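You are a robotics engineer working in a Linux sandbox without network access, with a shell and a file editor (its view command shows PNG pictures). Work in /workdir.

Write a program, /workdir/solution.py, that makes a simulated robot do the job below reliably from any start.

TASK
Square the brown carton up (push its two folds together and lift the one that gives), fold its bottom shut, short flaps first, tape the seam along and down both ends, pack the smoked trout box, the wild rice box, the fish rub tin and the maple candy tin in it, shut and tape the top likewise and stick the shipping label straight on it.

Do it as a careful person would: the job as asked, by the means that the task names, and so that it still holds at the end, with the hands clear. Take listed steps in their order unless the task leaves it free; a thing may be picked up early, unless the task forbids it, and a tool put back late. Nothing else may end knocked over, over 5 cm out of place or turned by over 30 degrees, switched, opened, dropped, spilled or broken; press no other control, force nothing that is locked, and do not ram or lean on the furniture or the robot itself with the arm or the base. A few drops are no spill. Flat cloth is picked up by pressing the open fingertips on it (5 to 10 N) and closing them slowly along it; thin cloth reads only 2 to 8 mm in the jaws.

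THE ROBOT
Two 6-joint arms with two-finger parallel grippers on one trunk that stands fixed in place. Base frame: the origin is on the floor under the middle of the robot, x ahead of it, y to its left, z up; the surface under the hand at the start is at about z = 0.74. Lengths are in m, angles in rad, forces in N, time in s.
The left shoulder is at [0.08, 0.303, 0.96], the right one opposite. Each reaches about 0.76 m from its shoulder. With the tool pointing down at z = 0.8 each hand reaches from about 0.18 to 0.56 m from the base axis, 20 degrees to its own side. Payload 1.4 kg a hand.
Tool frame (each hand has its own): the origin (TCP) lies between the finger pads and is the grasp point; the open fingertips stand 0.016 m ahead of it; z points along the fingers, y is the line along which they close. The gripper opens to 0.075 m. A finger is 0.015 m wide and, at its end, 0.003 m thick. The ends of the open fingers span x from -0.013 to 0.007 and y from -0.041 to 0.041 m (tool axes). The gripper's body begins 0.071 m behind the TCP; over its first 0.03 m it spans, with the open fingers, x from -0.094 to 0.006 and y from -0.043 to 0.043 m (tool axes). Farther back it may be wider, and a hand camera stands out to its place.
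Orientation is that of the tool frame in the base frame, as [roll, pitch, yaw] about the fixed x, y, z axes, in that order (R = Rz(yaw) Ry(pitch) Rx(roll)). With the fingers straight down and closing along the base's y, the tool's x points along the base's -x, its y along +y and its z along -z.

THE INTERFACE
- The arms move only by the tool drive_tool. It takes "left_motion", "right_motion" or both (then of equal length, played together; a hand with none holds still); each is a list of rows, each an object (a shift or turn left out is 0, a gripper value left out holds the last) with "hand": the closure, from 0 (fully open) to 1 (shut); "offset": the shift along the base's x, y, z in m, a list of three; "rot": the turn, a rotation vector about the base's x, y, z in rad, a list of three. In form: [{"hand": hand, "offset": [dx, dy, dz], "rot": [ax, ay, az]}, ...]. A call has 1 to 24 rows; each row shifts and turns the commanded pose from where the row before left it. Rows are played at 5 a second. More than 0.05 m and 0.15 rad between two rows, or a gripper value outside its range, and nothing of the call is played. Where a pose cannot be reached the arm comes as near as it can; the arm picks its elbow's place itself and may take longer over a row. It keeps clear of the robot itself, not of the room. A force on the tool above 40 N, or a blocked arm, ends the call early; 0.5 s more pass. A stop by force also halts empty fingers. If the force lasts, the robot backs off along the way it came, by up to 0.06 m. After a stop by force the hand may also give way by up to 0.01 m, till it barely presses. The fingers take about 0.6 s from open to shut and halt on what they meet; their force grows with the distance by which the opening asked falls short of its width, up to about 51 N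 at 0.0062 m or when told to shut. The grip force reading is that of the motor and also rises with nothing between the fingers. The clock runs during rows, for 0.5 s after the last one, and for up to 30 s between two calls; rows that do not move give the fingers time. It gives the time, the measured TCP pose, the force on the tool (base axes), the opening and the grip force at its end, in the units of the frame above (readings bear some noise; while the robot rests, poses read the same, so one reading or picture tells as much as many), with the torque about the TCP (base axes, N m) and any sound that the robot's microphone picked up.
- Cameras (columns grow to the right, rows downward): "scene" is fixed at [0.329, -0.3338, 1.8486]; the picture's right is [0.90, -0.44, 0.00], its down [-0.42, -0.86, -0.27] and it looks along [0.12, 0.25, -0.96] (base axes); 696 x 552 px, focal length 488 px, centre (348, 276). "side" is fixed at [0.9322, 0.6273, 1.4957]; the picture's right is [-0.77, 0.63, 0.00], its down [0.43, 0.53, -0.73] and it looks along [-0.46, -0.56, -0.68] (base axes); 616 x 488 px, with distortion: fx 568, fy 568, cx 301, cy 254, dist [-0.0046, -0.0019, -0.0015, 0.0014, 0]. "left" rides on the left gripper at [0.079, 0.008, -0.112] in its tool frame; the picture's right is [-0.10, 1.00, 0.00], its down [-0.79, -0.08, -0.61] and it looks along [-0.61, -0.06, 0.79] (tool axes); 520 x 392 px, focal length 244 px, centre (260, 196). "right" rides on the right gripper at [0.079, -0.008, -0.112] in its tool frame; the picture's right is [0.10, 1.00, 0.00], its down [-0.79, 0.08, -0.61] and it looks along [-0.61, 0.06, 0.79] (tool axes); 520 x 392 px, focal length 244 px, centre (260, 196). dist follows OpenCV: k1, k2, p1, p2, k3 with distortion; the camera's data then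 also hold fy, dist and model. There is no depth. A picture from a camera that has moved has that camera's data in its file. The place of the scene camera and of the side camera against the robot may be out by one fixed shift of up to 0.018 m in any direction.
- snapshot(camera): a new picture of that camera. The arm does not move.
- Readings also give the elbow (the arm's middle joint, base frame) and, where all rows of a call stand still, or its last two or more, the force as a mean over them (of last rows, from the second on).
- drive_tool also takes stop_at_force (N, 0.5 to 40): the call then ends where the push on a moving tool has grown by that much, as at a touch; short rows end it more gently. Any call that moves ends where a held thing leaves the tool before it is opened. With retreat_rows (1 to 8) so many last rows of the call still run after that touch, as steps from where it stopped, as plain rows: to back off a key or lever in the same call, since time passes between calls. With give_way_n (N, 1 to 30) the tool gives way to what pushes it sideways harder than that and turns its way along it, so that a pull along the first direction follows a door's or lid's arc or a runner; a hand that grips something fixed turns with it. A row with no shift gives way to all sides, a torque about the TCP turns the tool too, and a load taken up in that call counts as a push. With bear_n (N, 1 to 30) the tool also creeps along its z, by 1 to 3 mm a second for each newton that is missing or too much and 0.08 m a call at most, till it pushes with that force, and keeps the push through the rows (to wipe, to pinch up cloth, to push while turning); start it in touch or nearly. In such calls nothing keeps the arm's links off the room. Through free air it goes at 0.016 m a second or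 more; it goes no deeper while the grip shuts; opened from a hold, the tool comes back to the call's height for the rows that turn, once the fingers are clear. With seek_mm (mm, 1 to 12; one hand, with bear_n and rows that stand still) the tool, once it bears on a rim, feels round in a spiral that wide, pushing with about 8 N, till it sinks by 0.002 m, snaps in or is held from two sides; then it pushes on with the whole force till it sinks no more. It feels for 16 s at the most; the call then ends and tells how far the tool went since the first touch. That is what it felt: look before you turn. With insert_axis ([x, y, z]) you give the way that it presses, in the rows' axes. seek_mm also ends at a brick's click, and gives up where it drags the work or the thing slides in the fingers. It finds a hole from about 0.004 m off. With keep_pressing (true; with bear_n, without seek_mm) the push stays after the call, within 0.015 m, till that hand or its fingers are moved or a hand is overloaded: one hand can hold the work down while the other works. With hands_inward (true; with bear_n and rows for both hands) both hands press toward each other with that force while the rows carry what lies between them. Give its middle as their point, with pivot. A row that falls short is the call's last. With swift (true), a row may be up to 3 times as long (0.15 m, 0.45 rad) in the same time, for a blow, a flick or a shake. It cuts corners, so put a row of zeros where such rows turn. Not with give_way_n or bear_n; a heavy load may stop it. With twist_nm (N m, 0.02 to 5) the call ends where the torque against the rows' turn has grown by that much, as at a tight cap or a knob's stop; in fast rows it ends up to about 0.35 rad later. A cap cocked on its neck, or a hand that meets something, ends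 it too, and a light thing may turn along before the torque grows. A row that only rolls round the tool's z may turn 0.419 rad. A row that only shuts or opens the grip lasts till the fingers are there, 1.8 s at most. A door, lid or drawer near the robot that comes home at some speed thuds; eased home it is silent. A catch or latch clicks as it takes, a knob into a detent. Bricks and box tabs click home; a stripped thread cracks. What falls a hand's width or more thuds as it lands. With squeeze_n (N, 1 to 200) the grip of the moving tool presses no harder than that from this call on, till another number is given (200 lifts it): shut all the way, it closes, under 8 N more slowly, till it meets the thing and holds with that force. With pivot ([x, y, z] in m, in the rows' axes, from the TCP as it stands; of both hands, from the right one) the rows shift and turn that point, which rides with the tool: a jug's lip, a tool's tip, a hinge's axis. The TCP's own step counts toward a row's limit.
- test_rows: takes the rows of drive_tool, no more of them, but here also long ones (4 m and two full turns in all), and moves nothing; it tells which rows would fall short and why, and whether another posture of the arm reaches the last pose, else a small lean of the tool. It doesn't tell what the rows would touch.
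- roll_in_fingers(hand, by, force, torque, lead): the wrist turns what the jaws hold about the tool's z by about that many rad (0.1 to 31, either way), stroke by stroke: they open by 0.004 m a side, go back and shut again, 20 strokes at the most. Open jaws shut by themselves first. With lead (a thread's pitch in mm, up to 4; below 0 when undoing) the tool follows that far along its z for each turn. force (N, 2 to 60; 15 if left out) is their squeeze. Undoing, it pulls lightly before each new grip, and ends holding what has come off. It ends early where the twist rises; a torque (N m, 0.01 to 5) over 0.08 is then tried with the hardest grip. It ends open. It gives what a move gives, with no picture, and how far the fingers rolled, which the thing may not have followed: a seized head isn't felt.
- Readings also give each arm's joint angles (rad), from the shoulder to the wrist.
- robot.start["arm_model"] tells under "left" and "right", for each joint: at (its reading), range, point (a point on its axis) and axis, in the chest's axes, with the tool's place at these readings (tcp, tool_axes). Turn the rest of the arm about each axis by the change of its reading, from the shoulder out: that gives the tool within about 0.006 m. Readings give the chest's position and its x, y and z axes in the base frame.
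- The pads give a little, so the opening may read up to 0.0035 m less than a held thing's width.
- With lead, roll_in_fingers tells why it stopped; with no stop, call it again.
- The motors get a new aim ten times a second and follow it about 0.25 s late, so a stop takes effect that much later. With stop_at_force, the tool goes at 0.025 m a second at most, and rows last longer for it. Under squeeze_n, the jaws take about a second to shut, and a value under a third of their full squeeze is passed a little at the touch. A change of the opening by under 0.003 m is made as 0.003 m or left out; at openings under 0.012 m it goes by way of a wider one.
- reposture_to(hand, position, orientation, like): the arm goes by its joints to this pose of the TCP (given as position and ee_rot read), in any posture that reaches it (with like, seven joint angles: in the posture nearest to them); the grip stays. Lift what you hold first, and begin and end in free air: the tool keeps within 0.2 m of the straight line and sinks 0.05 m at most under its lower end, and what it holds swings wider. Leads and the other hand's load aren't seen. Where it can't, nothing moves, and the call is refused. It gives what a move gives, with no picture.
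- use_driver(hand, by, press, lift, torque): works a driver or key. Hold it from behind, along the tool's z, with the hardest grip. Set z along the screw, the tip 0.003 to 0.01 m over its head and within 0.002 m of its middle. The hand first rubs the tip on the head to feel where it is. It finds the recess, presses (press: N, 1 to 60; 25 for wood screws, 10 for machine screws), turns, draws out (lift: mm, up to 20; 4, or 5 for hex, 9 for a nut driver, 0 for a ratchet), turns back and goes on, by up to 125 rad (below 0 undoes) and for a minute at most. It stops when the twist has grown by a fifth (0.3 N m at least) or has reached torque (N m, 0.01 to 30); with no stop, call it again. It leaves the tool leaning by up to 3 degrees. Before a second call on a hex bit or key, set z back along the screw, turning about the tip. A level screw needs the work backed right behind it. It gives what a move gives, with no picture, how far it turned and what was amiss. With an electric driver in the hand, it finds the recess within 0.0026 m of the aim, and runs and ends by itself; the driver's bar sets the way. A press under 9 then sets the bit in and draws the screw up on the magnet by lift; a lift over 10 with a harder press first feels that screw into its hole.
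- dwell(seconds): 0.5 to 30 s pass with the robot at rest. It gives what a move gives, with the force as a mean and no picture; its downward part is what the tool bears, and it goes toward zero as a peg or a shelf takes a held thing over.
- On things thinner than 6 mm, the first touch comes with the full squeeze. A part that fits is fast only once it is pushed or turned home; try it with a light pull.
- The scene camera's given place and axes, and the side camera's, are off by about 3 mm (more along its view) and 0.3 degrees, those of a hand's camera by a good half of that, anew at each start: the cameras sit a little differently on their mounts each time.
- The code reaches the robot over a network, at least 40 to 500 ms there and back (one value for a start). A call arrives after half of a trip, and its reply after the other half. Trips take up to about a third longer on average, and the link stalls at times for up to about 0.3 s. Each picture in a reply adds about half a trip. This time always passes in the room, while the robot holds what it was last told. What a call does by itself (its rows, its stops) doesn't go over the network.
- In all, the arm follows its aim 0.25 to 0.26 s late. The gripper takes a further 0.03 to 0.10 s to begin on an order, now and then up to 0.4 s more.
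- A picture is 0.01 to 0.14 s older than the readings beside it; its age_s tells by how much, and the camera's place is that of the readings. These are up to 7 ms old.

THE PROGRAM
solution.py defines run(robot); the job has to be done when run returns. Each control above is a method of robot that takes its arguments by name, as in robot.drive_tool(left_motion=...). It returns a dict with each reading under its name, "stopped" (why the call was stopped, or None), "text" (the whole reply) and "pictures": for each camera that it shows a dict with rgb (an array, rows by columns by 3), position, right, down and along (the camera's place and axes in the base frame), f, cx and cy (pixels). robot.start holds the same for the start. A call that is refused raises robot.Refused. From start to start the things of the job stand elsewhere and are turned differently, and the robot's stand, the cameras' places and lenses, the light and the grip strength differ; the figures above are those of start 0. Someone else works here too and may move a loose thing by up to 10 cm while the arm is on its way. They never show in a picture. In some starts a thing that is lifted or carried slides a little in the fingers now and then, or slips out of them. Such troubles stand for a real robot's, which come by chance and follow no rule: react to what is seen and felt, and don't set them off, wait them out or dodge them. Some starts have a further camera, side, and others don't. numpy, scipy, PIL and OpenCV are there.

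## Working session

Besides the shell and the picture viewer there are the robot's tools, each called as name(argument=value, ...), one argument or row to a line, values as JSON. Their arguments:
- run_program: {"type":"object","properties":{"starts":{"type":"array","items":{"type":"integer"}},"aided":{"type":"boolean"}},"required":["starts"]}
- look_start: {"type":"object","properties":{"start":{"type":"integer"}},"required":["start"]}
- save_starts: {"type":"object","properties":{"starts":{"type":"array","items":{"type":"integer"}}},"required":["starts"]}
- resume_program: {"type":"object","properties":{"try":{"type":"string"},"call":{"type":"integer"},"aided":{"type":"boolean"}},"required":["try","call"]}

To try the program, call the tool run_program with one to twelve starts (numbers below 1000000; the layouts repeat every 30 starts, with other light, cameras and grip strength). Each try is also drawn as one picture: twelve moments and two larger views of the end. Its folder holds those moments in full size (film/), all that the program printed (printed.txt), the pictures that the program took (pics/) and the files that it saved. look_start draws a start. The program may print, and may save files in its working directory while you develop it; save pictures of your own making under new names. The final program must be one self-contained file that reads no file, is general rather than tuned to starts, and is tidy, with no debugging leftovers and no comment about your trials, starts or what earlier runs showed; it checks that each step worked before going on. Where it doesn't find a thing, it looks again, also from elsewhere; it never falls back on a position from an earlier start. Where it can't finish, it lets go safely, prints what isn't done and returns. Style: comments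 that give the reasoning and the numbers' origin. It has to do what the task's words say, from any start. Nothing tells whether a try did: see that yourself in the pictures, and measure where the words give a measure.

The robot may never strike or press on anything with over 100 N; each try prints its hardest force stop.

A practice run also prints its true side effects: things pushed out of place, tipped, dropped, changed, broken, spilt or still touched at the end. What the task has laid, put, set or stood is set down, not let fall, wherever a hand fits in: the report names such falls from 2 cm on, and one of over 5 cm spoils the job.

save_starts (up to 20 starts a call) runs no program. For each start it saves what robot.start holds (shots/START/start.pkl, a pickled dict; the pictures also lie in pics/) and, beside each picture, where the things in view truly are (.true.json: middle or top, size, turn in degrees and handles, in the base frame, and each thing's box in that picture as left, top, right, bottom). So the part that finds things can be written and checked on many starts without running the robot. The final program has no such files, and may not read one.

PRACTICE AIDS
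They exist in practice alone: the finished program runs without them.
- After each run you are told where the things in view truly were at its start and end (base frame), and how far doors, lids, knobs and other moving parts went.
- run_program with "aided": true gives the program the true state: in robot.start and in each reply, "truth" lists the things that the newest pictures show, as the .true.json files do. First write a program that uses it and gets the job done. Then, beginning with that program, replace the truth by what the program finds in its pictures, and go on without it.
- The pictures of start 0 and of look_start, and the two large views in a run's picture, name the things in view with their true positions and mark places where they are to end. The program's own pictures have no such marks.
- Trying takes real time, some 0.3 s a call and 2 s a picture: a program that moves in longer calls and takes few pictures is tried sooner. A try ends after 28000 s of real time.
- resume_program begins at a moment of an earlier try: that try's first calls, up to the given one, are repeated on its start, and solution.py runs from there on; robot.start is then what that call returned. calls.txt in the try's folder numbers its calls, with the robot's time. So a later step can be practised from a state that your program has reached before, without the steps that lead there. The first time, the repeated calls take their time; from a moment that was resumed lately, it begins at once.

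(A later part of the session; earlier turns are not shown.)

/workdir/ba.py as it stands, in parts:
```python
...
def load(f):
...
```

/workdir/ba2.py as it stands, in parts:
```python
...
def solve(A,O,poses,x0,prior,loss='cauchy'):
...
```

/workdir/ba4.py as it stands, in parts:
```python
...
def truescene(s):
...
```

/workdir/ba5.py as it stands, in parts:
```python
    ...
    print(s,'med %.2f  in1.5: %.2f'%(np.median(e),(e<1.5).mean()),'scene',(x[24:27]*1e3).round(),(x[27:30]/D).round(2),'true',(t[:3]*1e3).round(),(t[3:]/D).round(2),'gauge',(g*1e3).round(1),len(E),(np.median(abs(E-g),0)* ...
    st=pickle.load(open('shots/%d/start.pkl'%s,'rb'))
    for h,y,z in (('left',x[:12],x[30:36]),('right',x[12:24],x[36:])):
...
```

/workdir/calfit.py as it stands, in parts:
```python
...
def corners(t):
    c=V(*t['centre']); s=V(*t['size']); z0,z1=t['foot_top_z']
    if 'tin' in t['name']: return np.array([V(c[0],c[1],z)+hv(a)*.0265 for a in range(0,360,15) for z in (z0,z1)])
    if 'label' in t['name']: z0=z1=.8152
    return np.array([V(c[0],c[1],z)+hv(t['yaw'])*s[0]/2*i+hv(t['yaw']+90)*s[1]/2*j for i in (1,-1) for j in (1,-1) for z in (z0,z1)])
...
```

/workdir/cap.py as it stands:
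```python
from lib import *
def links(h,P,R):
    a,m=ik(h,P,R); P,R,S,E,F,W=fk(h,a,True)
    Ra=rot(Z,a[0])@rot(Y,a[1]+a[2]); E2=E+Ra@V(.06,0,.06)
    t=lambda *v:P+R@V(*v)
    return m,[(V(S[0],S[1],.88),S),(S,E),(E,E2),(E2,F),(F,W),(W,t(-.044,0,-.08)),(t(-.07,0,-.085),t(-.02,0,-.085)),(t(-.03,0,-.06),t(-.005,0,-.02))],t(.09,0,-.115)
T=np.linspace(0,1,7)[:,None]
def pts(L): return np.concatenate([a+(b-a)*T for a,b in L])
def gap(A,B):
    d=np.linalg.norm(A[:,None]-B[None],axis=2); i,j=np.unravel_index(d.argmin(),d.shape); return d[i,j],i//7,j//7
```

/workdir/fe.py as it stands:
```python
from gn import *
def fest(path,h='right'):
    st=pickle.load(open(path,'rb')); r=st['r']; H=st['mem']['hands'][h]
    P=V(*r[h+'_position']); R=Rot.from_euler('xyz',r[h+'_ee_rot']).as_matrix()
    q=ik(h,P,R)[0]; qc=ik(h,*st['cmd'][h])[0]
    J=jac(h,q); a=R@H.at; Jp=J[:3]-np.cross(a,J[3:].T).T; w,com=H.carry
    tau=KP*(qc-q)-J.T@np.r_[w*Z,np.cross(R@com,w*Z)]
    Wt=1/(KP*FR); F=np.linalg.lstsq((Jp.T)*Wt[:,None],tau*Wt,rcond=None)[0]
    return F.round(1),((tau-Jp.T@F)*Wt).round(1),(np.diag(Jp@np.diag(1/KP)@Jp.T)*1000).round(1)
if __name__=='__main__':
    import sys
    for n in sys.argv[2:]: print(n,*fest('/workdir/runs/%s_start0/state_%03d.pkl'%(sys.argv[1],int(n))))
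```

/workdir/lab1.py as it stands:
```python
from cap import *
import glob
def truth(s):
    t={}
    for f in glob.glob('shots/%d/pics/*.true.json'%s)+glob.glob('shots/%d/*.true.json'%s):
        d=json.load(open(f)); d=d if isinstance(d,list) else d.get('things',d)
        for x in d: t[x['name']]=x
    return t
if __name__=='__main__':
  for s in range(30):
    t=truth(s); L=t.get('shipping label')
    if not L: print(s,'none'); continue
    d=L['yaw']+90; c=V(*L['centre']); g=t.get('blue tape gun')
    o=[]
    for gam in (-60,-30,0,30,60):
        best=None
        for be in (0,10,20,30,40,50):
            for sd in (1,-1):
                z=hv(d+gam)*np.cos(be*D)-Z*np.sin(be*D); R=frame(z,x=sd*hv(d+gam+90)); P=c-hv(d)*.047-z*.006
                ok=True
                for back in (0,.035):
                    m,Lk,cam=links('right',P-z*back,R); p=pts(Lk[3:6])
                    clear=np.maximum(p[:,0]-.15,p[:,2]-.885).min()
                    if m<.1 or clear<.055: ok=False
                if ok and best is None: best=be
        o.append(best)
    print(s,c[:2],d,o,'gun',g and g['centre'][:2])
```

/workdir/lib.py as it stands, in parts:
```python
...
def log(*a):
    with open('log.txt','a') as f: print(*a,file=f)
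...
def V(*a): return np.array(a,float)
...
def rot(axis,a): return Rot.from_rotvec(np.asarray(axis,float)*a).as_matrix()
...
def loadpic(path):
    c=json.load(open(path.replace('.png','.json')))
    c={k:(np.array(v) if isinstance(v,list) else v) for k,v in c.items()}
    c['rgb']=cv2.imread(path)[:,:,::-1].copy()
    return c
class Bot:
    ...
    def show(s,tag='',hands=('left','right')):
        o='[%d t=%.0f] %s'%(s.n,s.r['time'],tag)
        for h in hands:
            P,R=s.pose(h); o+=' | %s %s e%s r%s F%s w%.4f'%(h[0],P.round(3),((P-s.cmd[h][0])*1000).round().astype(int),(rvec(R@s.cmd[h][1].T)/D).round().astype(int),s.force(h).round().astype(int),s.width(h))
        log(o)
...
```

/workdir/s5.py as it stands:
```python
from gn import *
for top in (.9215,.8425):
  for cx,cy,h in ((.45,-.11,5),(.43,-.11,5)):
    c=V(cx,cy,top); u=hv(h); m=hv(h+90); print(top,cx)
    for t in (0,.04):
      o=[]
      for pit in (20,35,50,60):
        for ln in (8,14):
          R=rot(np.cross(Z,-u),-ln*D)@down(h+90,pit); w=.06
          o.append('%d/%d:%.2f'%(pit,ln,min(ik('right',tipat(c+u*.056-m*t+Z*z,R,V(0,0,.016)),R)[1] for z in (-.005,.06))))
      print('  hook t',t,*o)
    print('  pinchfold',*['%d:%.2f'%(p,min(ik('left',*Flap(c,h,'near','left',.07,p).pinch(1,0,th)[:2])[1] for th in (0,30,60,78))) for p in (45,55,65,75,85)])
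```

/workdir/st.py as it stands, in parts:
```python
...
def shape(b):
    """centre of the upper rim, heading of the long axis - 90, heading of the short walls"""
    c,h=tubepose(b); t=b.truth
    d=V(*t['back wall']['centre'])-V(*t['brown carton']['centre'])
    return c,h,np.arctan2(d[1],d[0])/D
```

View /workdir/v/m.png

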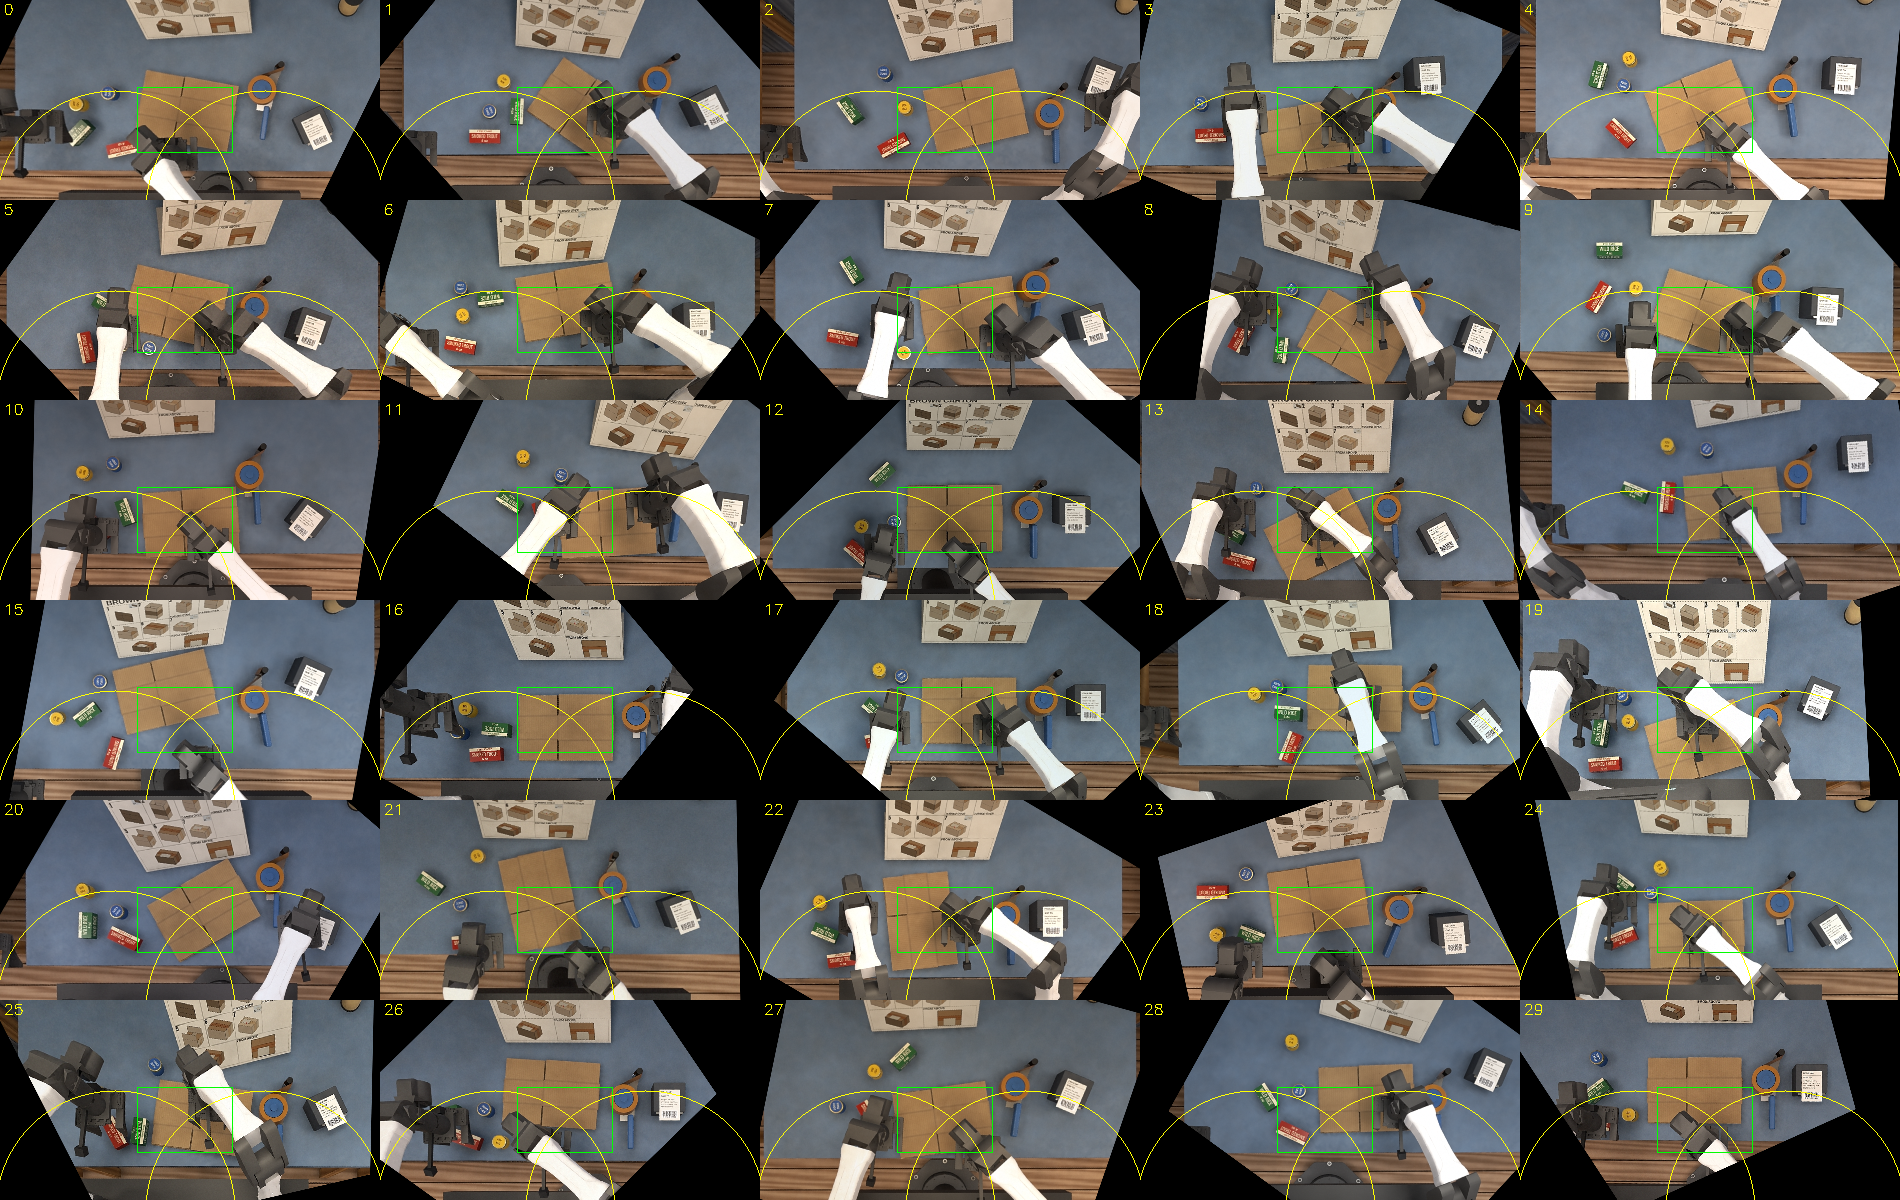

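```bash
cd /workdir; mkdir -p old parts; mv src old/src_old 2>/dev/null; mv s4.py s5.py search*.py ident.py fe.py lay.py stage.py old/; cat > parts/00_head.py <<'E'
"""Square up a carton, shut and tape its bottom, pack it, shut and tape its top, and label it.

Lengths are in m, forces in N, headings and tilts in degrees, joint angles in rad.
A carton's heading h is the direction across it: ahead(h) points to its far long
wall and ahead(h + 90) along the seam, to the robot's left.
"""
import itertools
import math
import re
from collections import namedtuple

import cv2
import numpy as np
from scipy import ndimage, optimize

E
cat > parts/10_geometry.py <<'E'
# ---------------------------------------------------------------- geometry

X, Y, Z = np.eye(3)
ZERO = np.zeros(3)
SIDE = {"left": 1, "right": -1}
TABLE = 0.74


class Failed(Exception):
    """A step did not work."""


def vec(*values):
    return np.array(values, float)


def norm(v):
    return float(np.linalg.norm(v))


def unit(v):
    return v / np.linalg.norm(v)


def at_height(p, z):
    return vec(p[0], p[1], z)


def ahead(heading):
    a = math.radians(heading)
    return vec(math.cos(a), math.sin(a), 0)


def heading_of(v):
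    return math.degrees(math.atan2(v[1], v[0]))


def wrap(angle, period=360):
    return (angle + period / 2) % period - period / 2


def spin(rotation_vector):
    return cv2.Rodrigues(np.asarray(rotation_vector, float))[0]


def rotvec(R):
    return cv2.Rodrigues(R)[0].ravel()


def turn(axis, degrees):
    return spin(axis * math.radians(degrees))


def frame(z, x):
    """Axes with the given z, and with x as near to the given x as can be."""
    z = unit(z)
    x = unit(x - z * (x @ z))
    return np.stack([x, np.cross(z, x), z], 1)


DOWN = frame(-Z, -X)


def down(yaw=0, pitch=0, roll=0):
    """Fingers down, their tips leaning by pitch towards ahead(yaw) and by roll to its left."""
    return turn(Z, yaw) @ turn(X, roll) @ turn(Y, -pitch) @ DOWN


def tip_at(p, R, x=0.0, y=0.0):
    """The TCP that brings the point (x, y) of the fingers' ends, 0.016 ahead of it, to p."""
    return p - R @ vec(x, y, 0.016)


def closure(opening):
    return 1 - opening / 0.075


# ---------------------------------------------------------------- kinematics

# The chain of robot.start["arm_model"], with the upper arm upright and the rest pointing ahead
# at zero. Its third joint is fixed, which leaves six. Each link is the one after its joint.
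JOINT_AXES = (Z, Y, Y, Y, Z, X)
LINKS = (vec(0.02, 0, 0), vec(0, 0, 0.264), vec(0.245, 0, 0.06), vec(0.074, 0, 0), ZERO,
         vec(0.1663, 0, -0.044))
TOOL_AT_ZERO = frame(X, -Z)
LOWEST = vec(-2.5, -1.536, -1.536, -1.536, -1.536, -2.059)
HIGHEST = vec(2.5, 2.059, 1.483, 1.536, 1.536, 2.059)


def shoulder(hand):
    return vec(0.06, 0.3 * SIDE[hand], 0.96)


def chain(hand, q):
    """The TCP, the tool's axes, and a point and the direction of each joint's axis."""
    p, R, points, axes = shoulder(hand), np.eye(3), [], []
    for angle, axis, link in zip(q, JOINT_AXES, LINKS):
        points.append(p)
        axes.append(R @ axis)
        R = R @ spin(axis * angle)
        p = p + R @ link
    return p, R @ TOOL_AT_ZERO, np.array(points), np.array(axes)


def forward(hand, q):
    return chain(hand, q)[:2]


def inverse(hand, p, R):
    """Joint angles for a pose, and how far they are from a limit or from a straight elbow."""
    M = R @ TOOL_AT_ZERO.T
    x, y, z = p - M @ LINKS[5] - shoulder(hand)
    azimuth = math.atan2(y, x)
    M = spin(-Z * azimuth) @ M
    pitch = math.atan2(-M[2, 0], M[0, 0])
    out = math.hypot(x, y) - LINKS[0][0] - LINKS[3][0] * math.cos(pitch)
    up = z + LINKS[3][0] * math.sin(pitch)
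    upper, fore = LINKS[1][2], math.hypot(*LINKS[2])
    cosine = (out ** 2 + up ** 2 - upper ** 2 - fore ** 2) / (2 * upper * fore)
    bend = math.acos(max(-1, min(1, cosine)))
    lift = math.atan2(out, up) - math.atan2(fore * math.sin(bend), upper + fore * math.cos(bend))
    elbow = bend - math.atan2(LINKS[2][0], LINKS[2][2])
    q = vec(azimuth, lift, elbow, wrap(pitch - lift - elbow, 2 * math.pi),
            math.asin(max(-1, min(1, M[1, 0]))), math.atan2(-M[1, 2], M[1, 1]))
    return q, min((q - LOWEST).min(), (HIGHEST - q).min(), bend - 0.25 - max(0, cosine - 1))


def margin(hand, p, R):
    return inverse(hand, p, R)[1]


def leaned(hand, p, R, spare=0.06):
    """R, leaned away from the shoulder by as little as it takes to reach p."""
    axis = np.cross(unit(at_height(p - shoulder(hand), 0)), Z)
    for lean in range(0, 62, 2):
        if margin(hand, p, turn(axis, lean) @ R) > spare:
            return turn(axis, lean) @ R
    return R


def joint_torques(hand, q, forces):
    """The joints' torques from forces, given as (place in the tool's frame, force)."""
    p, R, points, axes = chain(hand, q)
    return sum((np.cross(p + R @ place - points, force) * axes).sum(1) for place, force in forces)


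E
cat > parts/20_motion.py <<'E'
# ---------------------------------------------------------------- motion

# A joint trails its command by torque / STIFFNESS and by its FRICTION band: both follow from
# commanded against read joint angles. Beyond the reading it gives way by FLEX, as the hand
# cameras show. The hand's weight, and its place in the tool frame, serve only for that sag.
STIFFNESS = vec(80, 80, 80, 10, 10, 10)
FRICTION = vec(0.0045, 0.009, 0.008, 0.008, 0.009, 0.007)
FLEX = np.radians([0, 0.1, 0.09, 0.4, 0.8, 0])
HAND_WEIGHT = (vec(-0.032, 0, -0.11), -7.5 * Z)
FINGERTIPS = vec(0, 0, 0.012)

# A waypoint: the true pose, the closure, and the force to press with. None keeps the last.
Way = namedtuple("Way", "p R grip push", defaults=[None] * 4)


class Arm:
    """One arm: turns true poses into commands, and readings into true poses."""

    def __init__(self, hand, reading):
        self.hand = hand
        self.offsets, self.shift = np.zeros(6), ZERO  # true less read; set by calibrate()
        self.load, self.contact = (ZERO, 0.0), FINGERTIPS
        self.push = ZERO
        self.update(reading)
        self.restart()

    def update(self, reading):
        roll, pitch, yaw = reading[self.hand + "_ee_rot"]
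        self.read_pose = (vec(*reading[self.hand + "_position"]),
                          spin(Z * yaw) @ spin(Y * pitch) @ spin(X * roll))
        self.read_q = inverse(self.hand, *self.read_pose)[0]
        self.opening = reading[self.hand + "_grip_width"]

    def restart(self):
        """Go on from where the arm is: after a stop, that is also the robot's command."""
        self.sent, self.push = self.read_pose, ZERO
        self.rubbing, self.trim = np.zeros(6), np.zeros(6)
        self.q = self.true_q()
        self.p, self.R = self.pose()

    def effort(self, q):
        place, weight = self.load
        return joint_torques(self.hand, q, [(self.contact, self.push), (place, weight * Z)])

    def sag(self, q):
        return FLEX * (joint_torques(self.hand, q, [HAND_WEIGHT]) - self.effort(q))

    def true_q(self):
        return self.read_q + self.offsets + self.sag(self.read_q)

    def pose(self):
        p, R = forward(self.hand, self.true_q())
        return p + self.shift, R

    def lag(self):
        """Where the TCP is, less where it should be."""
        return self.pose()[0] - self.p

    def aim(self, p, R, push):
        """The pose to command so that the tool comes to rest at p, R and presses with push."""
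        q = inverse(self.hand, p - self.shift, R)[0]
        # A joint's friction changes sides within 0.002 rad of turning back.
        self.rubbing = np.clip(self.rubbing + (q - self.q) / 0.002, -1, 1)
        self.q, self.p, self.R, self.push = q, p, R, push
        command = (q - self.offsets - self.sag(q) + self.effort(q) / STIFFNESS
                   + FRICTION * self.rubbing + self.trim)
        return forward(self.hand, np.clip(command, LOWEST + 0.005, HIGHEST - 0.005))

    def swing(self, *goals):
        """Waypoints that go to each goal by turning all joints evenly."""
        q, ways = self.q, []
        for goal in goals:
            end = inverse(self.hand, goal.p - self.shift, goal.R)[0]
            for f in np.linspace(0, 1, 2 + int(np.abs(end - q).max() / 0.12))[1:]:
                p, R = forward(self.hand, q + (end - q) * f)
                ways.append(Way(p + self.shift, R, goal.grip, ZERO))
            q = end
        return ways


class Rig:
    """Both arms and the cameras."""

    def __init__(self, robot):
        self.robot = robot
        self.arms = {hand: Arm(hand, robot.start) for hand in SIDE}
        self.left, self.right = self.arms["left"], self.arms["right"]
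        self.mounts = {camera: np.zeros(6) for camera in ("scene", *SIDE)}
        self.heard = ""

    def call(self, control, **arguments):
        try:
            reply = getattr(self.robot, control)(**arguments)
        except self.robot.Refused as refusal:
            raise Failed(f"a call was refused ({refusal})")
        if "left_position" in reply:
            for arm in self.arms.values():
                arm.update(reply)
        self.heard += " ".join(line for line in reply["text"].splitlines() if "heard" in line)
        return reply

    def move(self, left=None, right=None, step=0.03, swivel=0.11, hold=0):
        """Lead the hands through their waypoints in step, then stay for hold rows."""
        lists = {self.arms[hand]: ways if isinstance(ways, list) else [ways]
                 for hand, ways in (("left", left), ("right", right)) if ways is not None}
        rows = []
        for ways in itertools.zip_longest(*lists.values(), fillvalue=Way()):
            legs, count = {}, 1
            for arm, way in zip(lists, ways):
                shift = ZERO if way.p is None else way.p - arm.p
                twist = ZERO if way.R is None else rotvec(way.R @ arm.R.T)
                extra = ZERO if way.push is None else way.push - arm.push
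                legs[arm] = (arm.p, arm.R, arm.push, shift, twist, extra, way.grip)
                # Forces grow by 2 N a row at most.
                count = max(count, math.ceil(max(norm(shift) / step, norm(twist) / swivel,
                                                 norm(extra) / 2) - 1e-6))
            for f in np.arange(1, count + 1) / count:
                rows.append({arm: (*arm.aim(p + shift * f, spin(twist * f) @ R, push + extra * f), grip)
                             for arm, (p, R, push, shift, twist, extra, grip) in legs.items()})
        self.play(rows + rows[-1:] * hold)

    def play(self, rows):
        """Send commanded poses, in calls of 24 rows of at most 0.05 m and 0.15 rad."""
        while rows:
            motions, sources, done = {arm: [] for arm in rows[0]}, [], 0
            while done < len(rows) and len(sources) < 24:
                gaps = {arm: (p - arm.sent[0], rotvec(R @ arm.sent[1].T), grip)
                        for arm, (p, R, grip) in rows[done].items()}
                parts = max(1, *(math.ceil(max(norm(shift) / 0.049, norm(twist) / 0.148))
                                 for shift, twist, _ in gaps.values()))
                for arm, (shift, twist, grip) in gaps.items():
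                    row = {"offset": (shift / parts).tolist(), "rot": (twist / parts).tolist()}
                    motions[arm].append(row if grip is None else dict(row, hand=float(grip)))
                    arm.sent = (arm.sent[0] + shift / parts, spin(twist / parts) @ arm.sent[1])
                sources.append(done)
                done += parts == 1
            reply = self.call("drive_tool", **{arm.hand + "_motion": m for arm, m in motions.items()})
            stopped = reply["stopped"] or ("out of reach" if "out of reach" in reply["text"] else "")
            row = re.search(r"row (\d+)", stopped)
            if "held thing left" in stopped and row:
                # Also said when a flap slides off the fingers; true losses show in the opening.
                for arm in motions:
                    arm.sent = arm.read_pose
                done = sources[int(row.group(1)) - 1]
            elif stopped:
                for arm in motions:
                    arm.restart()
                raise Failed(f"an arm stopped ({stopped})")
            rows = rows[done:]

    def travel(self, left=None, right=None):
        """A quick move through free air."""
        self.move(left, right, step=0.045, swivel=0.14)

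    def settle(self, *hands):
        """In free air: take out what the joints' friction has left, down to 2 mm and a degree."""
        for _ in range(2):
            ways = {}
            for hand in hands:
                arm = self.arms[hand]
                p, R = arm.pose()
                if norm(p - arm.p) > 0.002 or norm(rotvec(R @ arm.R.T)) > 0.015:
                    error = arm.q - arm.true_q()
                    off = np.abs(error) > 0.002
                    arm.rubbing = np.where(off, np.sign(error), arm.rubbing)
                    arm.trim = arm.trim + np.where(off, 0.8 * error, 0)
                    ways[hand] = Way()
            if ways:
                self.move(**ways)

    def park(self, *hands):
        """Beside the trunk, where the scene camera sees past the arms."""
        self.travel(**{hand: self.arms[hand].swing(
            Way(vec(0.16, 0.58 * SIDE[hand], 1.0), down(75 * SIDE[hand]))) for hand in hands})

    def look(self, camera="scene"):
        picture = self.call("snapshot", camera=camera)["pictures"][camera]
        view = View(picture, self.arms.get(camera))
        return view.corrected(self.mounts[camera], self.arms.get(camera))


class View:
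    """A picture and its camera. Axes: right, down, along."""

    def __init__(self, picture, arm):
        self.rgb, self.f = np.asarray(picture["rgb"]), picture["f"]
        self.centre = vec(picture["cx"], picture["cy"]) - 0.5  # counted from a pixel's middle
        self.p, self.R = vec(*picture["position"]), frame(vec(*picture["along"]), vec(*picture["right"]))
        self.hand = arm.hand if arm else None
        if arm:
            p, R = arm.read_pose
            self.mount = (R.T @ (self.p - p), R.T @ self.R)
            self.q = arm.read_q + arm.sag(arm.read_q)
        else:
            self.mount = (self.p, self.R)

    def place(self, error, offsets=None, shift=None):
        """The camera's pose for an error (shift, turn) of its mount and for its arm's errors."""
        p, R = self.mount[0] + error[:3], spin(error[3:]) @ self.mount[1]
        if self.hand:
            tcp, tool = forward(self.hand, self.q + offsets)
            return tcp + shift + tool @ p, tool @ R
        return p, R

    def corrected(self, error, arm):
        self.p, self.R = self.place(error, arm.offsets, arm.shift) if arm else self.place(error)
        return self

    def project(self, points):
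        seen = (np.asarray(points) - self.p) @ self.R
        return self.centre + self.f * seen[..., :2] / np.maximum(seen[..., 2:], 0.01)

    def bearings(self, pixels):
        flat = (np.asarray(pixels, float) - self.centre) / self.f
        rays = np.concatenate([flat, np.ones_like(flat[..., :1])], -1)
        return rays / np.linalg.norm(rays, axis=-1, keepdims=True)

    def on_plane(self, pixels, z):
        rays = self.bearings(pixels) @ self.R.T
        return self.p + rays * (z - self.p[2]) / rays[..., 2:]


E
cat > parts/30_calibration.py <<'E'
# ---------------------------------------------------------------- calibration

# The joints read up to some degrees off and the scene camera is shifted. Both follow from
# pictures of the same things from many postures, by a bundle adjustment.

# The shut fingers and the gripper's body, as a hand camera sees them.
HAND_IN_PICTURE = np.array([(259, 145), (303, 175), (348, 240), (353, 285), (408, 285), (413, 392),
                            (121, 392), (111, 285), (181, 280), (186, 230), (231, 175)])


def level(yaw, dip, roll):
    """Fingers towards ahead(yaw), dipping a little; roll 0 has the camera below them."""
    z = turn(ahead(yaw + 90), dip) @ ahead(yaw)
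    return turn(z, roll) @ frame(z, -Z)


# For the left hand; the right takes their mirror images. They work each wrist joint through
# its range, and keep 0.15 m over the things on the table and 0.1 m short of the leaflet.
LOOKOUTS = [(vec(0.25, 0.35, 1.0), down()), (vec(0.40, 0.45, 0.97), down(20, 15)),
            (vec(0.40, 0.28, 0.95), down(70, 10)), (vec(0.38, 0.15, 1.0), down(0, 20)),
            (vec(0.42, 0.0, 1.0), down(-90, 40)), (vec(0.40, 0.10, 0.93), down(0, 10, -30)),
            (vec(0.42, 0.05, 0.95), level(-70, 25, 60)), (vec(0.45, 0.05, 1.0), level(0, 20, 60)),
            (vec(0.45, 0.2, 1.0), level(0, 30, -60))]


def features(view):
    mask = np.full(view.rgb.shape[:2], 255, np.uint8)
    if view.hand:
        cv2.fillPoly(mask, [HAND_IN_PICTURE], 0)
    sift = cv2.SIFT_create(1500, contrastThreshold=0.025)
    points, marks = sift.detectAndCompute(cv2.cvtColor(view.rgb, cv2.COLOR_RGB2GRAY), mask)
    if len(points) < 12:
        return np.zeros((0, 3)), np.zeros((0, 128), np.float32)
    # SIFT doubles the picture first, which shifts its points by a quarter of a pixel.
    return view.bearings([vec(*k.pt) - 0.25 for k in points]), np.sqrt(marks / marks.sum(1, keepdims=True))


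def matches(view_a, found_a, view_b, found_b):
    """Pairs of features that are alike, and that fit one motion near the one that was read."""
    (rays_a, marks_a), (rays_b, marks_b) = found_a, found_b
    if not len(rays_a) or not len(rays_b):
        return []
    distance = 1 - marks_a @ marks_b.T
    i, j = np.arange(len(rays_a)), distance.argmin(1)
    best, second = np.partition(distance, 1, axis=1)[:, :2].T
    normals = np.cross(rays_a @ view_a.R.T, view_b.p - view_a.p)
    miss = np.abs((normals * (rays_b[j] @ view_b.R.T)).sum(1)) / (np.linalg.norm(normals, axis=1) + 1e-9)
    good = (distance.argmin(0)[j] == i) & (best < 0.64 * second) & (miss < 0.12)
    i, j = i[good], j[good]
    if len(i) < 12:
        return []
    _, fits = cv2.findEssentialMat(rays_a[i, :2] / rays_a[i, 2:], rays_b[j, :2] / rays_b[j, 2:],
                                   np.eye(3), cv2.RANSAC, 0.999, 0.005)
    if fits is None or np.count_nonzero(fits) < 12:
        return []
    return list(zip(i[fits.ravel() > 0], j[fits.ravel() > 0]))


def tracks(views):
    """Points seen in three views or more: for each sighting, its point, view and bearing."""
    found = [features(view) for view in views]
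    groups = {}
    for a, b in itertools.combinations(range(len(views)), 2):
        for i, j in matches(views[a], found[a], views[b], found[b]):
            joined = groups.get((a, i), frozenset([(a, i)])) | groups.get((b, j), {(b, j)})
            groups.update(dict.fromkeys(joined, joined))
    groups = [g for g in set(groups.values()) if len(g) >= 3 and len(dict(g)) == len(g)]
    if len(groups) < 40:
        raise Failed("too little is seen to calibrate the arms")
    sightings = [(k, v, found[v][0][i]) for k, group in enumerate(groups) for v, i in group]
    return [np.array(column) for column in zip(*sightings)]


def adjust(views):
    """The errors that explain the views best, and the median miss in pixels that remains.

    Each camera gets 15 numbers: its mount's shift and turn, its arm's joint offsets and shift.
    """
    point, seen_in, bearing = tracks(views)
    focal = np.array([view.f for view in views])[seen_in]
    block = {None: 0, "left": 1, "right": 2}
    # How large they may be, after the robot's description. The scene camera has no arm.
    of_hand = [0.0015] * 3 + [0.003] * 3 + [0.01] * 3 + [0.04] * 3 + [0.015] * 3
    spread = np.array([[0.01] * 3 + [0.005] * 3 + [0] * 9, of_hand, of_hand])
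    free = spread > 0
    homes = {hand: inverse(hand, vec(0.35, 0.3 * side, 0.9), DOWN)[0] for hand, side in SIDE.items()}

    def errors(x):
        table = np.zeros(spread.shape)
        table[free] = x * spread[free]
        return table

    def misses(x, weight):
        table = errors(x)
        poses = [view.place(*np.split(table[block[view.hand]], [6, 12])) for view in views]
        origin, axes = (np.array(column)[seen_in] for column in zip(*poses))
        rays = np.einsum("nij,nj->ni", axes, bearing)
        across = (np.eye(3) - rays[:, :, None] * rays[:, None]) * weight[:, None, None]
        normal, side = np.zeros((point.max() + 1, 3, 3)), np.zeros((point.max() + 1, 3, 1))
        np.add.at(normal, point, across)
        np.add.at(side, point, across @ origin[..., None])
        sight = np.linalg.solve(normal + 1e-3 * np.eye(3), side)[point, :, 0] - origin
        depth = (sight * rays).sum(1)
        return np.cross(sight, rays) * (focal / np.linalg.norm(sight, axis=1))[:, None], depth

    def residuals(x, trust, weight):
        # Pictures leave open a shift of everything together. The arms settle it: ahead of its
        # shoulder, fingers down, a TCP is where it reads but for some millimetres.
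        drift = []
        for hand, q in homes.items():
            _, offsets, shift = np.split(errors(x)[block[hand]], [6, 12])
            drift.append(forward(hand, q + offsets)[0] + shift - forward(hand, q)[0] - HOME_BIAS)
        return np.concatenate([(misses(x, weight)[0] * np.sqrt(trust)[:, None]).ravel() / 0.5,
                               np.ravel(drift) / 0.0015, x])

    x, weight = np.zeros(free.sum()), focal ** 2
    for scale in (20, 20, 8, 8, 3, 3, 1.5, 1.5, 1, 1):  # pixels; wrong matches fade out with it
        miss, depth = misses(x, weight)
        trust = (depth > 0) / (1 + (miss ** 2).sum(1) / scale ** 2) ** 2 + 1e-6
        weight = trust * (focal / np.clip(depth, 0.1, 5)) ** 2
        r = residuals(x, trust, weight)
        slopes = np.stack([residuals(x + d, trust, weight) - r for d in np.eye(len(x)) * 1e-3], 1) / 1e-3
        x = x - np.linalg.solve(slopes.T @ slopes, slopes.T @ r)
    return errors(x), np.median(np.linalg.norm(misses(x, weight)[0], axis=1))


HOME_BIAS = vec(0.002, 0, 0.003)


def calibrate(rig):
    """Correct the arms and the cameras; return all the views that were taken for it."""
    rig.park(*SIDE)
    views = [rig.look()]
    for hand, side in SIDE.items():
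        mirror = np.diag([1, side, 1])
        for p, R in LOOKOUTS:
            ways = rig.arms[hand].swing(Way(mirror @ p, mirror @ R @ mirror, 1))
            rig.travel(**{hand: ways + [Way(), Way()]})  # two rows to come to rest
            views.append(rig.look(hand))
        rig.park(hand)
    table, miss = adjust(views)
    if miss > 1:
        raise Failed("the cameras could not be calibrated")
    for camera, row in zip(("scene", *SIDE), table):
        rig.mounts[camera] = row[:6]
        if camera in SIDE:
            arm = rig.arms[camera]
            arm.offsets, arm.shift = row[6:12], row[12:]
            arm.q, (arm.p, arm.R) = arm.true_q(), arm.pose()
    return [view.corrected(rig.mounts[view.hand or "scene"], rig.arms.get(view.hand)) for view in views]


E
cat > mk <<'E'
#!/bin/bash
cd /workdir; cat parts/*.py > sol.py; python3 -m pyflakes sol.py 2>/dev/null; python3 -c "import sol"
E
chmod +x mk; ./mk; cat > /tmp/t.py <<'E'
import sol,pickle,glob,time,sys
from sol import *
from ba4 import truescene
np.set_printoptions(precision=4,suppress=True,linewidth=170)
def views(f,sub):
    out=[]
    for k,(h,c,r,T) in enumerate(pickle.load(open(f,'rb'))):
        if k and (k-1)%13 not in sub: continue
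        out.append(View(c,None if h=='scene' else Arm(h,r)))
    return out
import lib
W={'left':[(vec(.45,0,.9),down(5,30)),(vec(.4,.05,.8),down(0)),(vec(.42,.02,.85),level(-90,3,90))],'right':[(vec(.45,-.22,.9),down(5,20)),(vec(.42,-.1,1.1),level(0,0,-20))]}
for f in sorted(glob.glob('runs/080*/cal.pkl')):
    s=int(f.split('start')[1].split('/')[0]); t,n=truescene(s)
    for sub in (range(13),(0,1,2,3,5,6,7,9,10)):
        v=views(f,sub); t0=time.time(); T,m=adjust(v)
        P=np.array([[.45,0,.75],[.45,0,.92],[.4,.4,.77],[.45,-.5,.8]])
        v[0].p,v[0].R=v[0].place(t); uv=v[0].project(P); v[0].p,v[0].R=v[0].place(T[0,:6])
        e=np.array([v[0].on_plane(u,p[2])-p for u,p in zip(uv,P)])[:,:2]*1e3
        o=[]
        for k,h in enumerate(SIDE):
            for p,R in W[h]:
                q=inverse(h,p,R)[0]; o.append((forward(h,q+T[k+1,6:12])[0]+T[k+1,12:]-p)*1e3)
        print(s,len(v),'%.2f %.0fs'%(m,time.time()-t0),'scene err',e.round().astype(int).tolist(),np.degrees(T[1:,9:12]).round(1).tolist(),np.round(o).astype(int).tolist())
E
./py /tmp/t.py
```

```text
13 27 0.37 12s scene err [[-4, -1], [-4, 0], [-4, -2], [-4, -2]] [[0.7, -1.4, -1.2], [1.9, 0.6, 1.9]] [[3, 6, -3], [1, 5, 1], [2, 6, -3], [2, -3, -1], [12, 0, -6]]
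13 19 0.33 6s scene err [[-4, -1], [-3, -1], [-4, -3], [-2, 0]] [[0.5, -1.5, -1.3], [2.2, 0.8, 1.9]] [[3, 6, -2], [1, 6, 2], [1, 7, -1], [1, -2, -2], [11, 0, -7]]
17 27 0.32 10s scene err [[-2, 1], [-1, 1], [-2, 4], [-2, -1]] [[-1.4, 0.7, -2.4], [0.2, -1.0, 1.2]] [[-2, -5, 5], [-1, -3, 0], [-5, 2, 3], [1, -3, 2], [3, -3, 0]]
17 19 0.26 8s scene err [[-1, 1], [-1, 1], [-2, 0], [0, 2]] [[-2.1, 0.6, -2.6], [0.7, -0.9, 1.1]] [[-1, -5, 5], [0, -3, 1], [-6, 2, 7], [1, -1, 2], [3, -2, 0]]
2 27 0.30 14s scene err [[-2, 0], [-2, 0], [-2, 1], [-2, -1]] [[-1.6, 0.6, -2.1], [0.8, -1.9, 1.3]] [[-1, -2, 5], [0, -1, 2], [-5, 3, 6], [2, -2, 3], [1, 0, 3]]
2 19 0.34 10s scene err [[-2, 1], [-2, 1], [-1, 1], [-2, 1]] [[-1.7, 0.5, -2.1], [0.4, -1.8, 1.2]] [[-1, -2, 5], [0, -1, 2], [-5, 3, 7], [2, -2, 3], [1, -1, 3]]
23 27 0.35 12s scene err [[0, 1], [0, 1], [0, 2], [1, -3]] [[-2.6, 1.7, -1.1], [3.8, -1.3, -1.7]] [[-1, -6, 8], [-1, -4, 2], [-7, -1, 11], [3, -5, -4], [16, -3, -13]]
23 19 0.31 9s scene err [[2, 2], [2, 2], [-1, 2], [5, 0]] [[-2.1, 1.8, -0.9], [2.9, -0.9, -1.8]] [[0, -7, 8], [1, -5, 2], [-3, -2, 9], [2, -4, -4], [14, -3, -12]]
28 27 0.34 16s scene err [[-1, 0], [-1, 1], [-1, 0], [-2, -2]] [[0.6, -1.0, 0.9], [1.0, -1.5, 1.8]] [[1, 3, 0], [1, 2, 1], [2, 2, 0], [3, -2, 1], [8, -3, -4]]
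28 19 0.29 10s scene err [[-1, 0], [-1, 1], [-1, -1], [-1, 0]] [[0.0, -1.3, 0.9], [1.5, -1.5, 1.8]] [[1, 3, -1], [1, 3, 1], [0, 4, 2], [2, -2, 2], [7, -3, -4]]
5 27 0.32 13s scene err [[-2, 2], [-1, 3], [-1, 4], [-2, -2]] [[1.6, -0.5, -4.1], [-0.1, -1.3, 2.6]] [[2, 6, -2], [0, 6, 1], [5, 7, -9], [2, -3, 2], [1, -2, 2]]
5 19 0.32 8s scene err [[-3, 2], [-2, 3], [-2, 2], [-3, 2]] [[1.9, -0.6, -4.1], [0.1, -1.3, 2.6]] [[1, 5, -2], [0, 5, 1], [5, 6, -9], [2, -2, 1], [1, -1, 1]]
```

```bash
cd /workdir; cat > /tmp/m.py <<'E'
from lib import *
import glob
best=[]
for s in range(30):
    st=pickle.load(open('shots/%d/start.pkl'%s,'rb'))
    for f in glob.glob('shots/%d/pics/000_s*.png'%s):
        c=loadpic(f)
        for h in SIDE:
            P=V(*st[h+'_position']); R=Rot.from_euler('xyz',st[h+'_ee_rot']).as_matrix(); C=P+R@V(.08,0,-.11)
            d=C-c['position']; uv=project(c,C); H,W=c['rgb'].shape[:2]
            if 60<uv[0]<W-60 and 60<uv[1]<H-60: best.append((abs(unit(d)@R[:,1])**2*c['f']/np.linalg.norm(d),s,f,h,P,R))
best.sort(key=lambda b:-b[0]); ims=[]
for _,s,f,h,P,R in best[:6]:
    c=loadpic(f); x,z=np.meshgrid(np.arange(-.11,.17,.0005),np.arange(-.21,.04,.0005))
    uv=project(c,P+np.stack([x,x*0,z],-1)@R.T).astype(np.float32); im=cv2.remap(c['rgb'][:,:,::-1].copy(),uv[...,0],uv[...,1],cv2.INTER_CUBIC)
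    im=(255*(im/255.)**.6).astype(np.uint8); g=lambda x,z:(int((x+.11)/.0005),int((z+.21)/.0005))
    for a in np.arange(-.1,.16,.025):
        for b in np.arange(-.2,.03,.025): cv2.circle(im,g(a,b),1,(0,255,255),-1)
    cv2.circle(im,g(0,0),4,(0,0,255),1); cv2.circle(im,g(.079,-.112),4,(0,0,255),1); cv2.putText(im,f[6:]+h,(3,14),0,.5,(0,255,255),1); ims.append(im)
cv2.imwrite('v/m.png',np.vstack([np.hstack(ims[:3]),np.hstack(ims[3:])]))
E
./py /tmp/m.py
```

```text
(no output)
```

View /workdir/v/m.png

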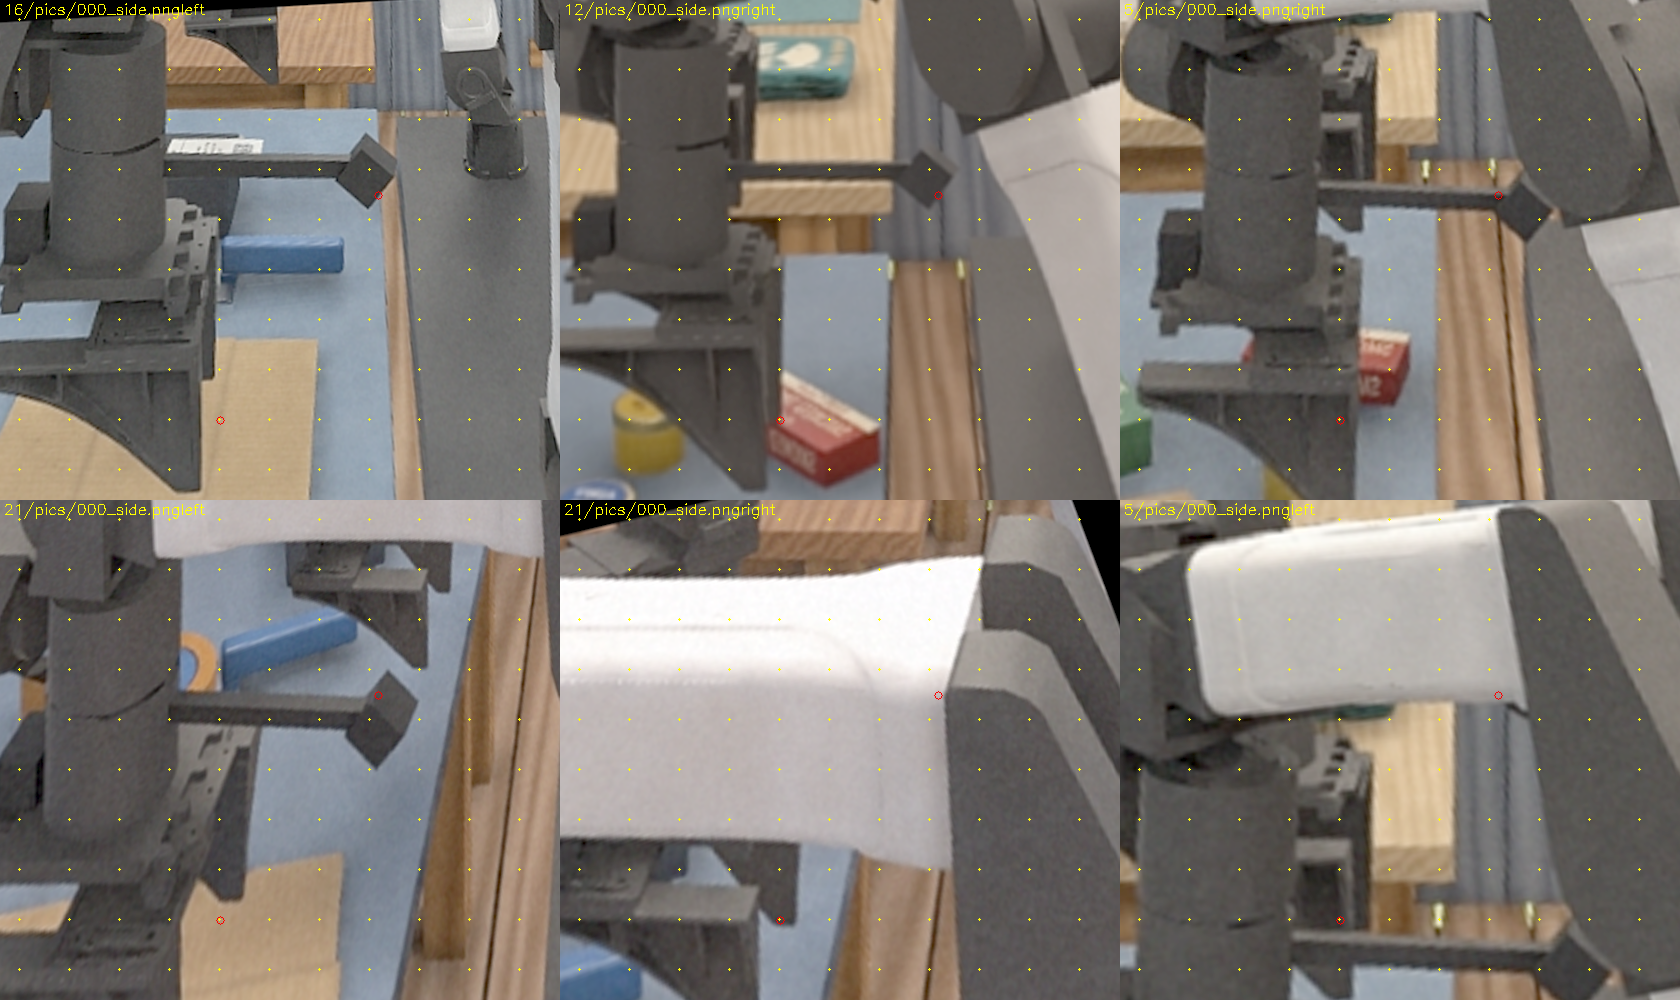

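```bash
cd /workdir
cat > /tmp/m.py <<'E'
from lib import *
from calfit import corners
from lab1 import truth
S=260; cols={'trout':(0,0,255),'rice':(0,160,0),'fish':(0,220,255),'maple':(255,0,0),'label':(200,0,200),'back wall':(40,110,170),'handle':(255,200,0),'roll':(0,120,255),'table':(90,90,90),'leaflet':(0,0,0),'floor':(160,160,255)}
out=[]; rng=np.random.default_rng(0)
for cam in ('scene','left','right'):
  im=np.full((800,1500,3),255,np.uint8); tc=[]
  for s in range(30):
    c=loadpic('shots/%d/pics/000_%s.png'%(s,cam)); T=truth(s); rgb=cv2.GaussianBlur(c['rgb'].astype(np.float32),(0,0),.8); H,W=rgb.shape[:2]
    def samp(P):
        P=P[(P-c['position'])@c['along']>.05]; uv=project(c,P).round().astype(int); ok=(uv[:,0]>=0)&(uv[:,0]<W)&(uv[:,1]>=0)&(uv[:,1]<H); return np.log(rgb[uv[ok,1],uv[ok,0]]+8)
    tb=samp(np.c_[rng.uniform(.35,.7,4000),rng.uniform(-.6,.6,4000),np.full(4000,.74)]); k=tb[:,2]-tb[:,0]; tb=tb[k>.12]
    if len(tb)<50: continue
    t0=np.median(tb,0); tc.append(np.exp(t0)-8)
    D_={'table':tb[:60]}
    for n,t in T.items():
        key=next((k for k in cols if k in n),None); u=rng.uniform(-.33,.33,(25,2))
        if key=='back wall': D_[key]=samp(V(*t['centre'])+np.c_[u*.2,np.zeros(25)])
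        elif key and 'size' in t: D_[key]=samp(V(*t['centre'][:2],t['foot_top_z'][1])+np.c_[u*t['size'][:2],np.zeros(25)]@rot(Z,t['yaw']*D).T)
        if 'gun' in n:
            G=rot(Z,t['yaw']*D); h=V(*t['handles'][0]); a=rng.uniform(0,6.3,25)
            D_['handle']=samp(h+np.c_[u*[.1,.01],np.full(25,.011)]@G.T); D_['roll']=samp(h+np.c_[.121+.046*np.cos(a),.019+.046*np.sin(a),np.full(25,.024)]@G.T)
    D_['leaflet']=samp(np.c_[rng.uniform(.8,.85,15),rng.uniform(-.1,.1,15),np.full(15,.74)]); D_['floor']=samp(np.c_[rng.uniform(.17,.19,10),rng.uniform(-.5,.5,10),np.full(10,.74)])
    for key,v in D_.items():
        v=v-t0
        for r,g,b in v:
            cv2.circle(im,(int(330+(r-b)*S),int(330-(g-(r+b)/2)*S*1.3)),1,cols[key],-1)
  for a in np.arange(-1,4.1,.5):
    cv2.line(im,(int(330+a*S),0),(int(330+a*S),800),(200,200,200)); cv2.putText(im,'%.1f'%a,(int(330+a*S),12),0,.4,(0,0,0)); 
  for a in np.arange(-1,1.1,.25): cv2.line(im,(0,int(330-a*S*1.3)),(1500,int(330-a*S*1.3)),(200,200,200)); cv2.putText(im,'%.2f'%a,(0,int(330-a*S*1.3)),0,.4,(0,0,0))
  out.append(im[:620,:1000]); tc=np.array(tc); print(cam,tc.min(0),np.median(tc,0),tc.max(0),np.log((tc[:,2]+8)/(tc[:,0]+8)).min(),np.log((tc[:,2]+8)/(tc[:,0]+8)).max())
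cv2.imwrite('v/m.png',np.hstack(out[:2]))
E
./py /tmp/m.py
```

```text
scene [ 83.6156  94.6381 106.1299] [100.5301 109.8465 121.5912] [127.7493 137.3319 150.6107] 0.13581368 0.31384283
left [ 94.1704 105.2866 112.6867] [107.0423 123.1552 137.8761] [148.6131 165.6452 186.3695] 0.1333589 0.33448228
right [ 53.0502  79.7301 104.0144] [107.1205 122.3625 139.1086] [128.5917 140.4236 160.0036] 0.14737183 0.6069317
```

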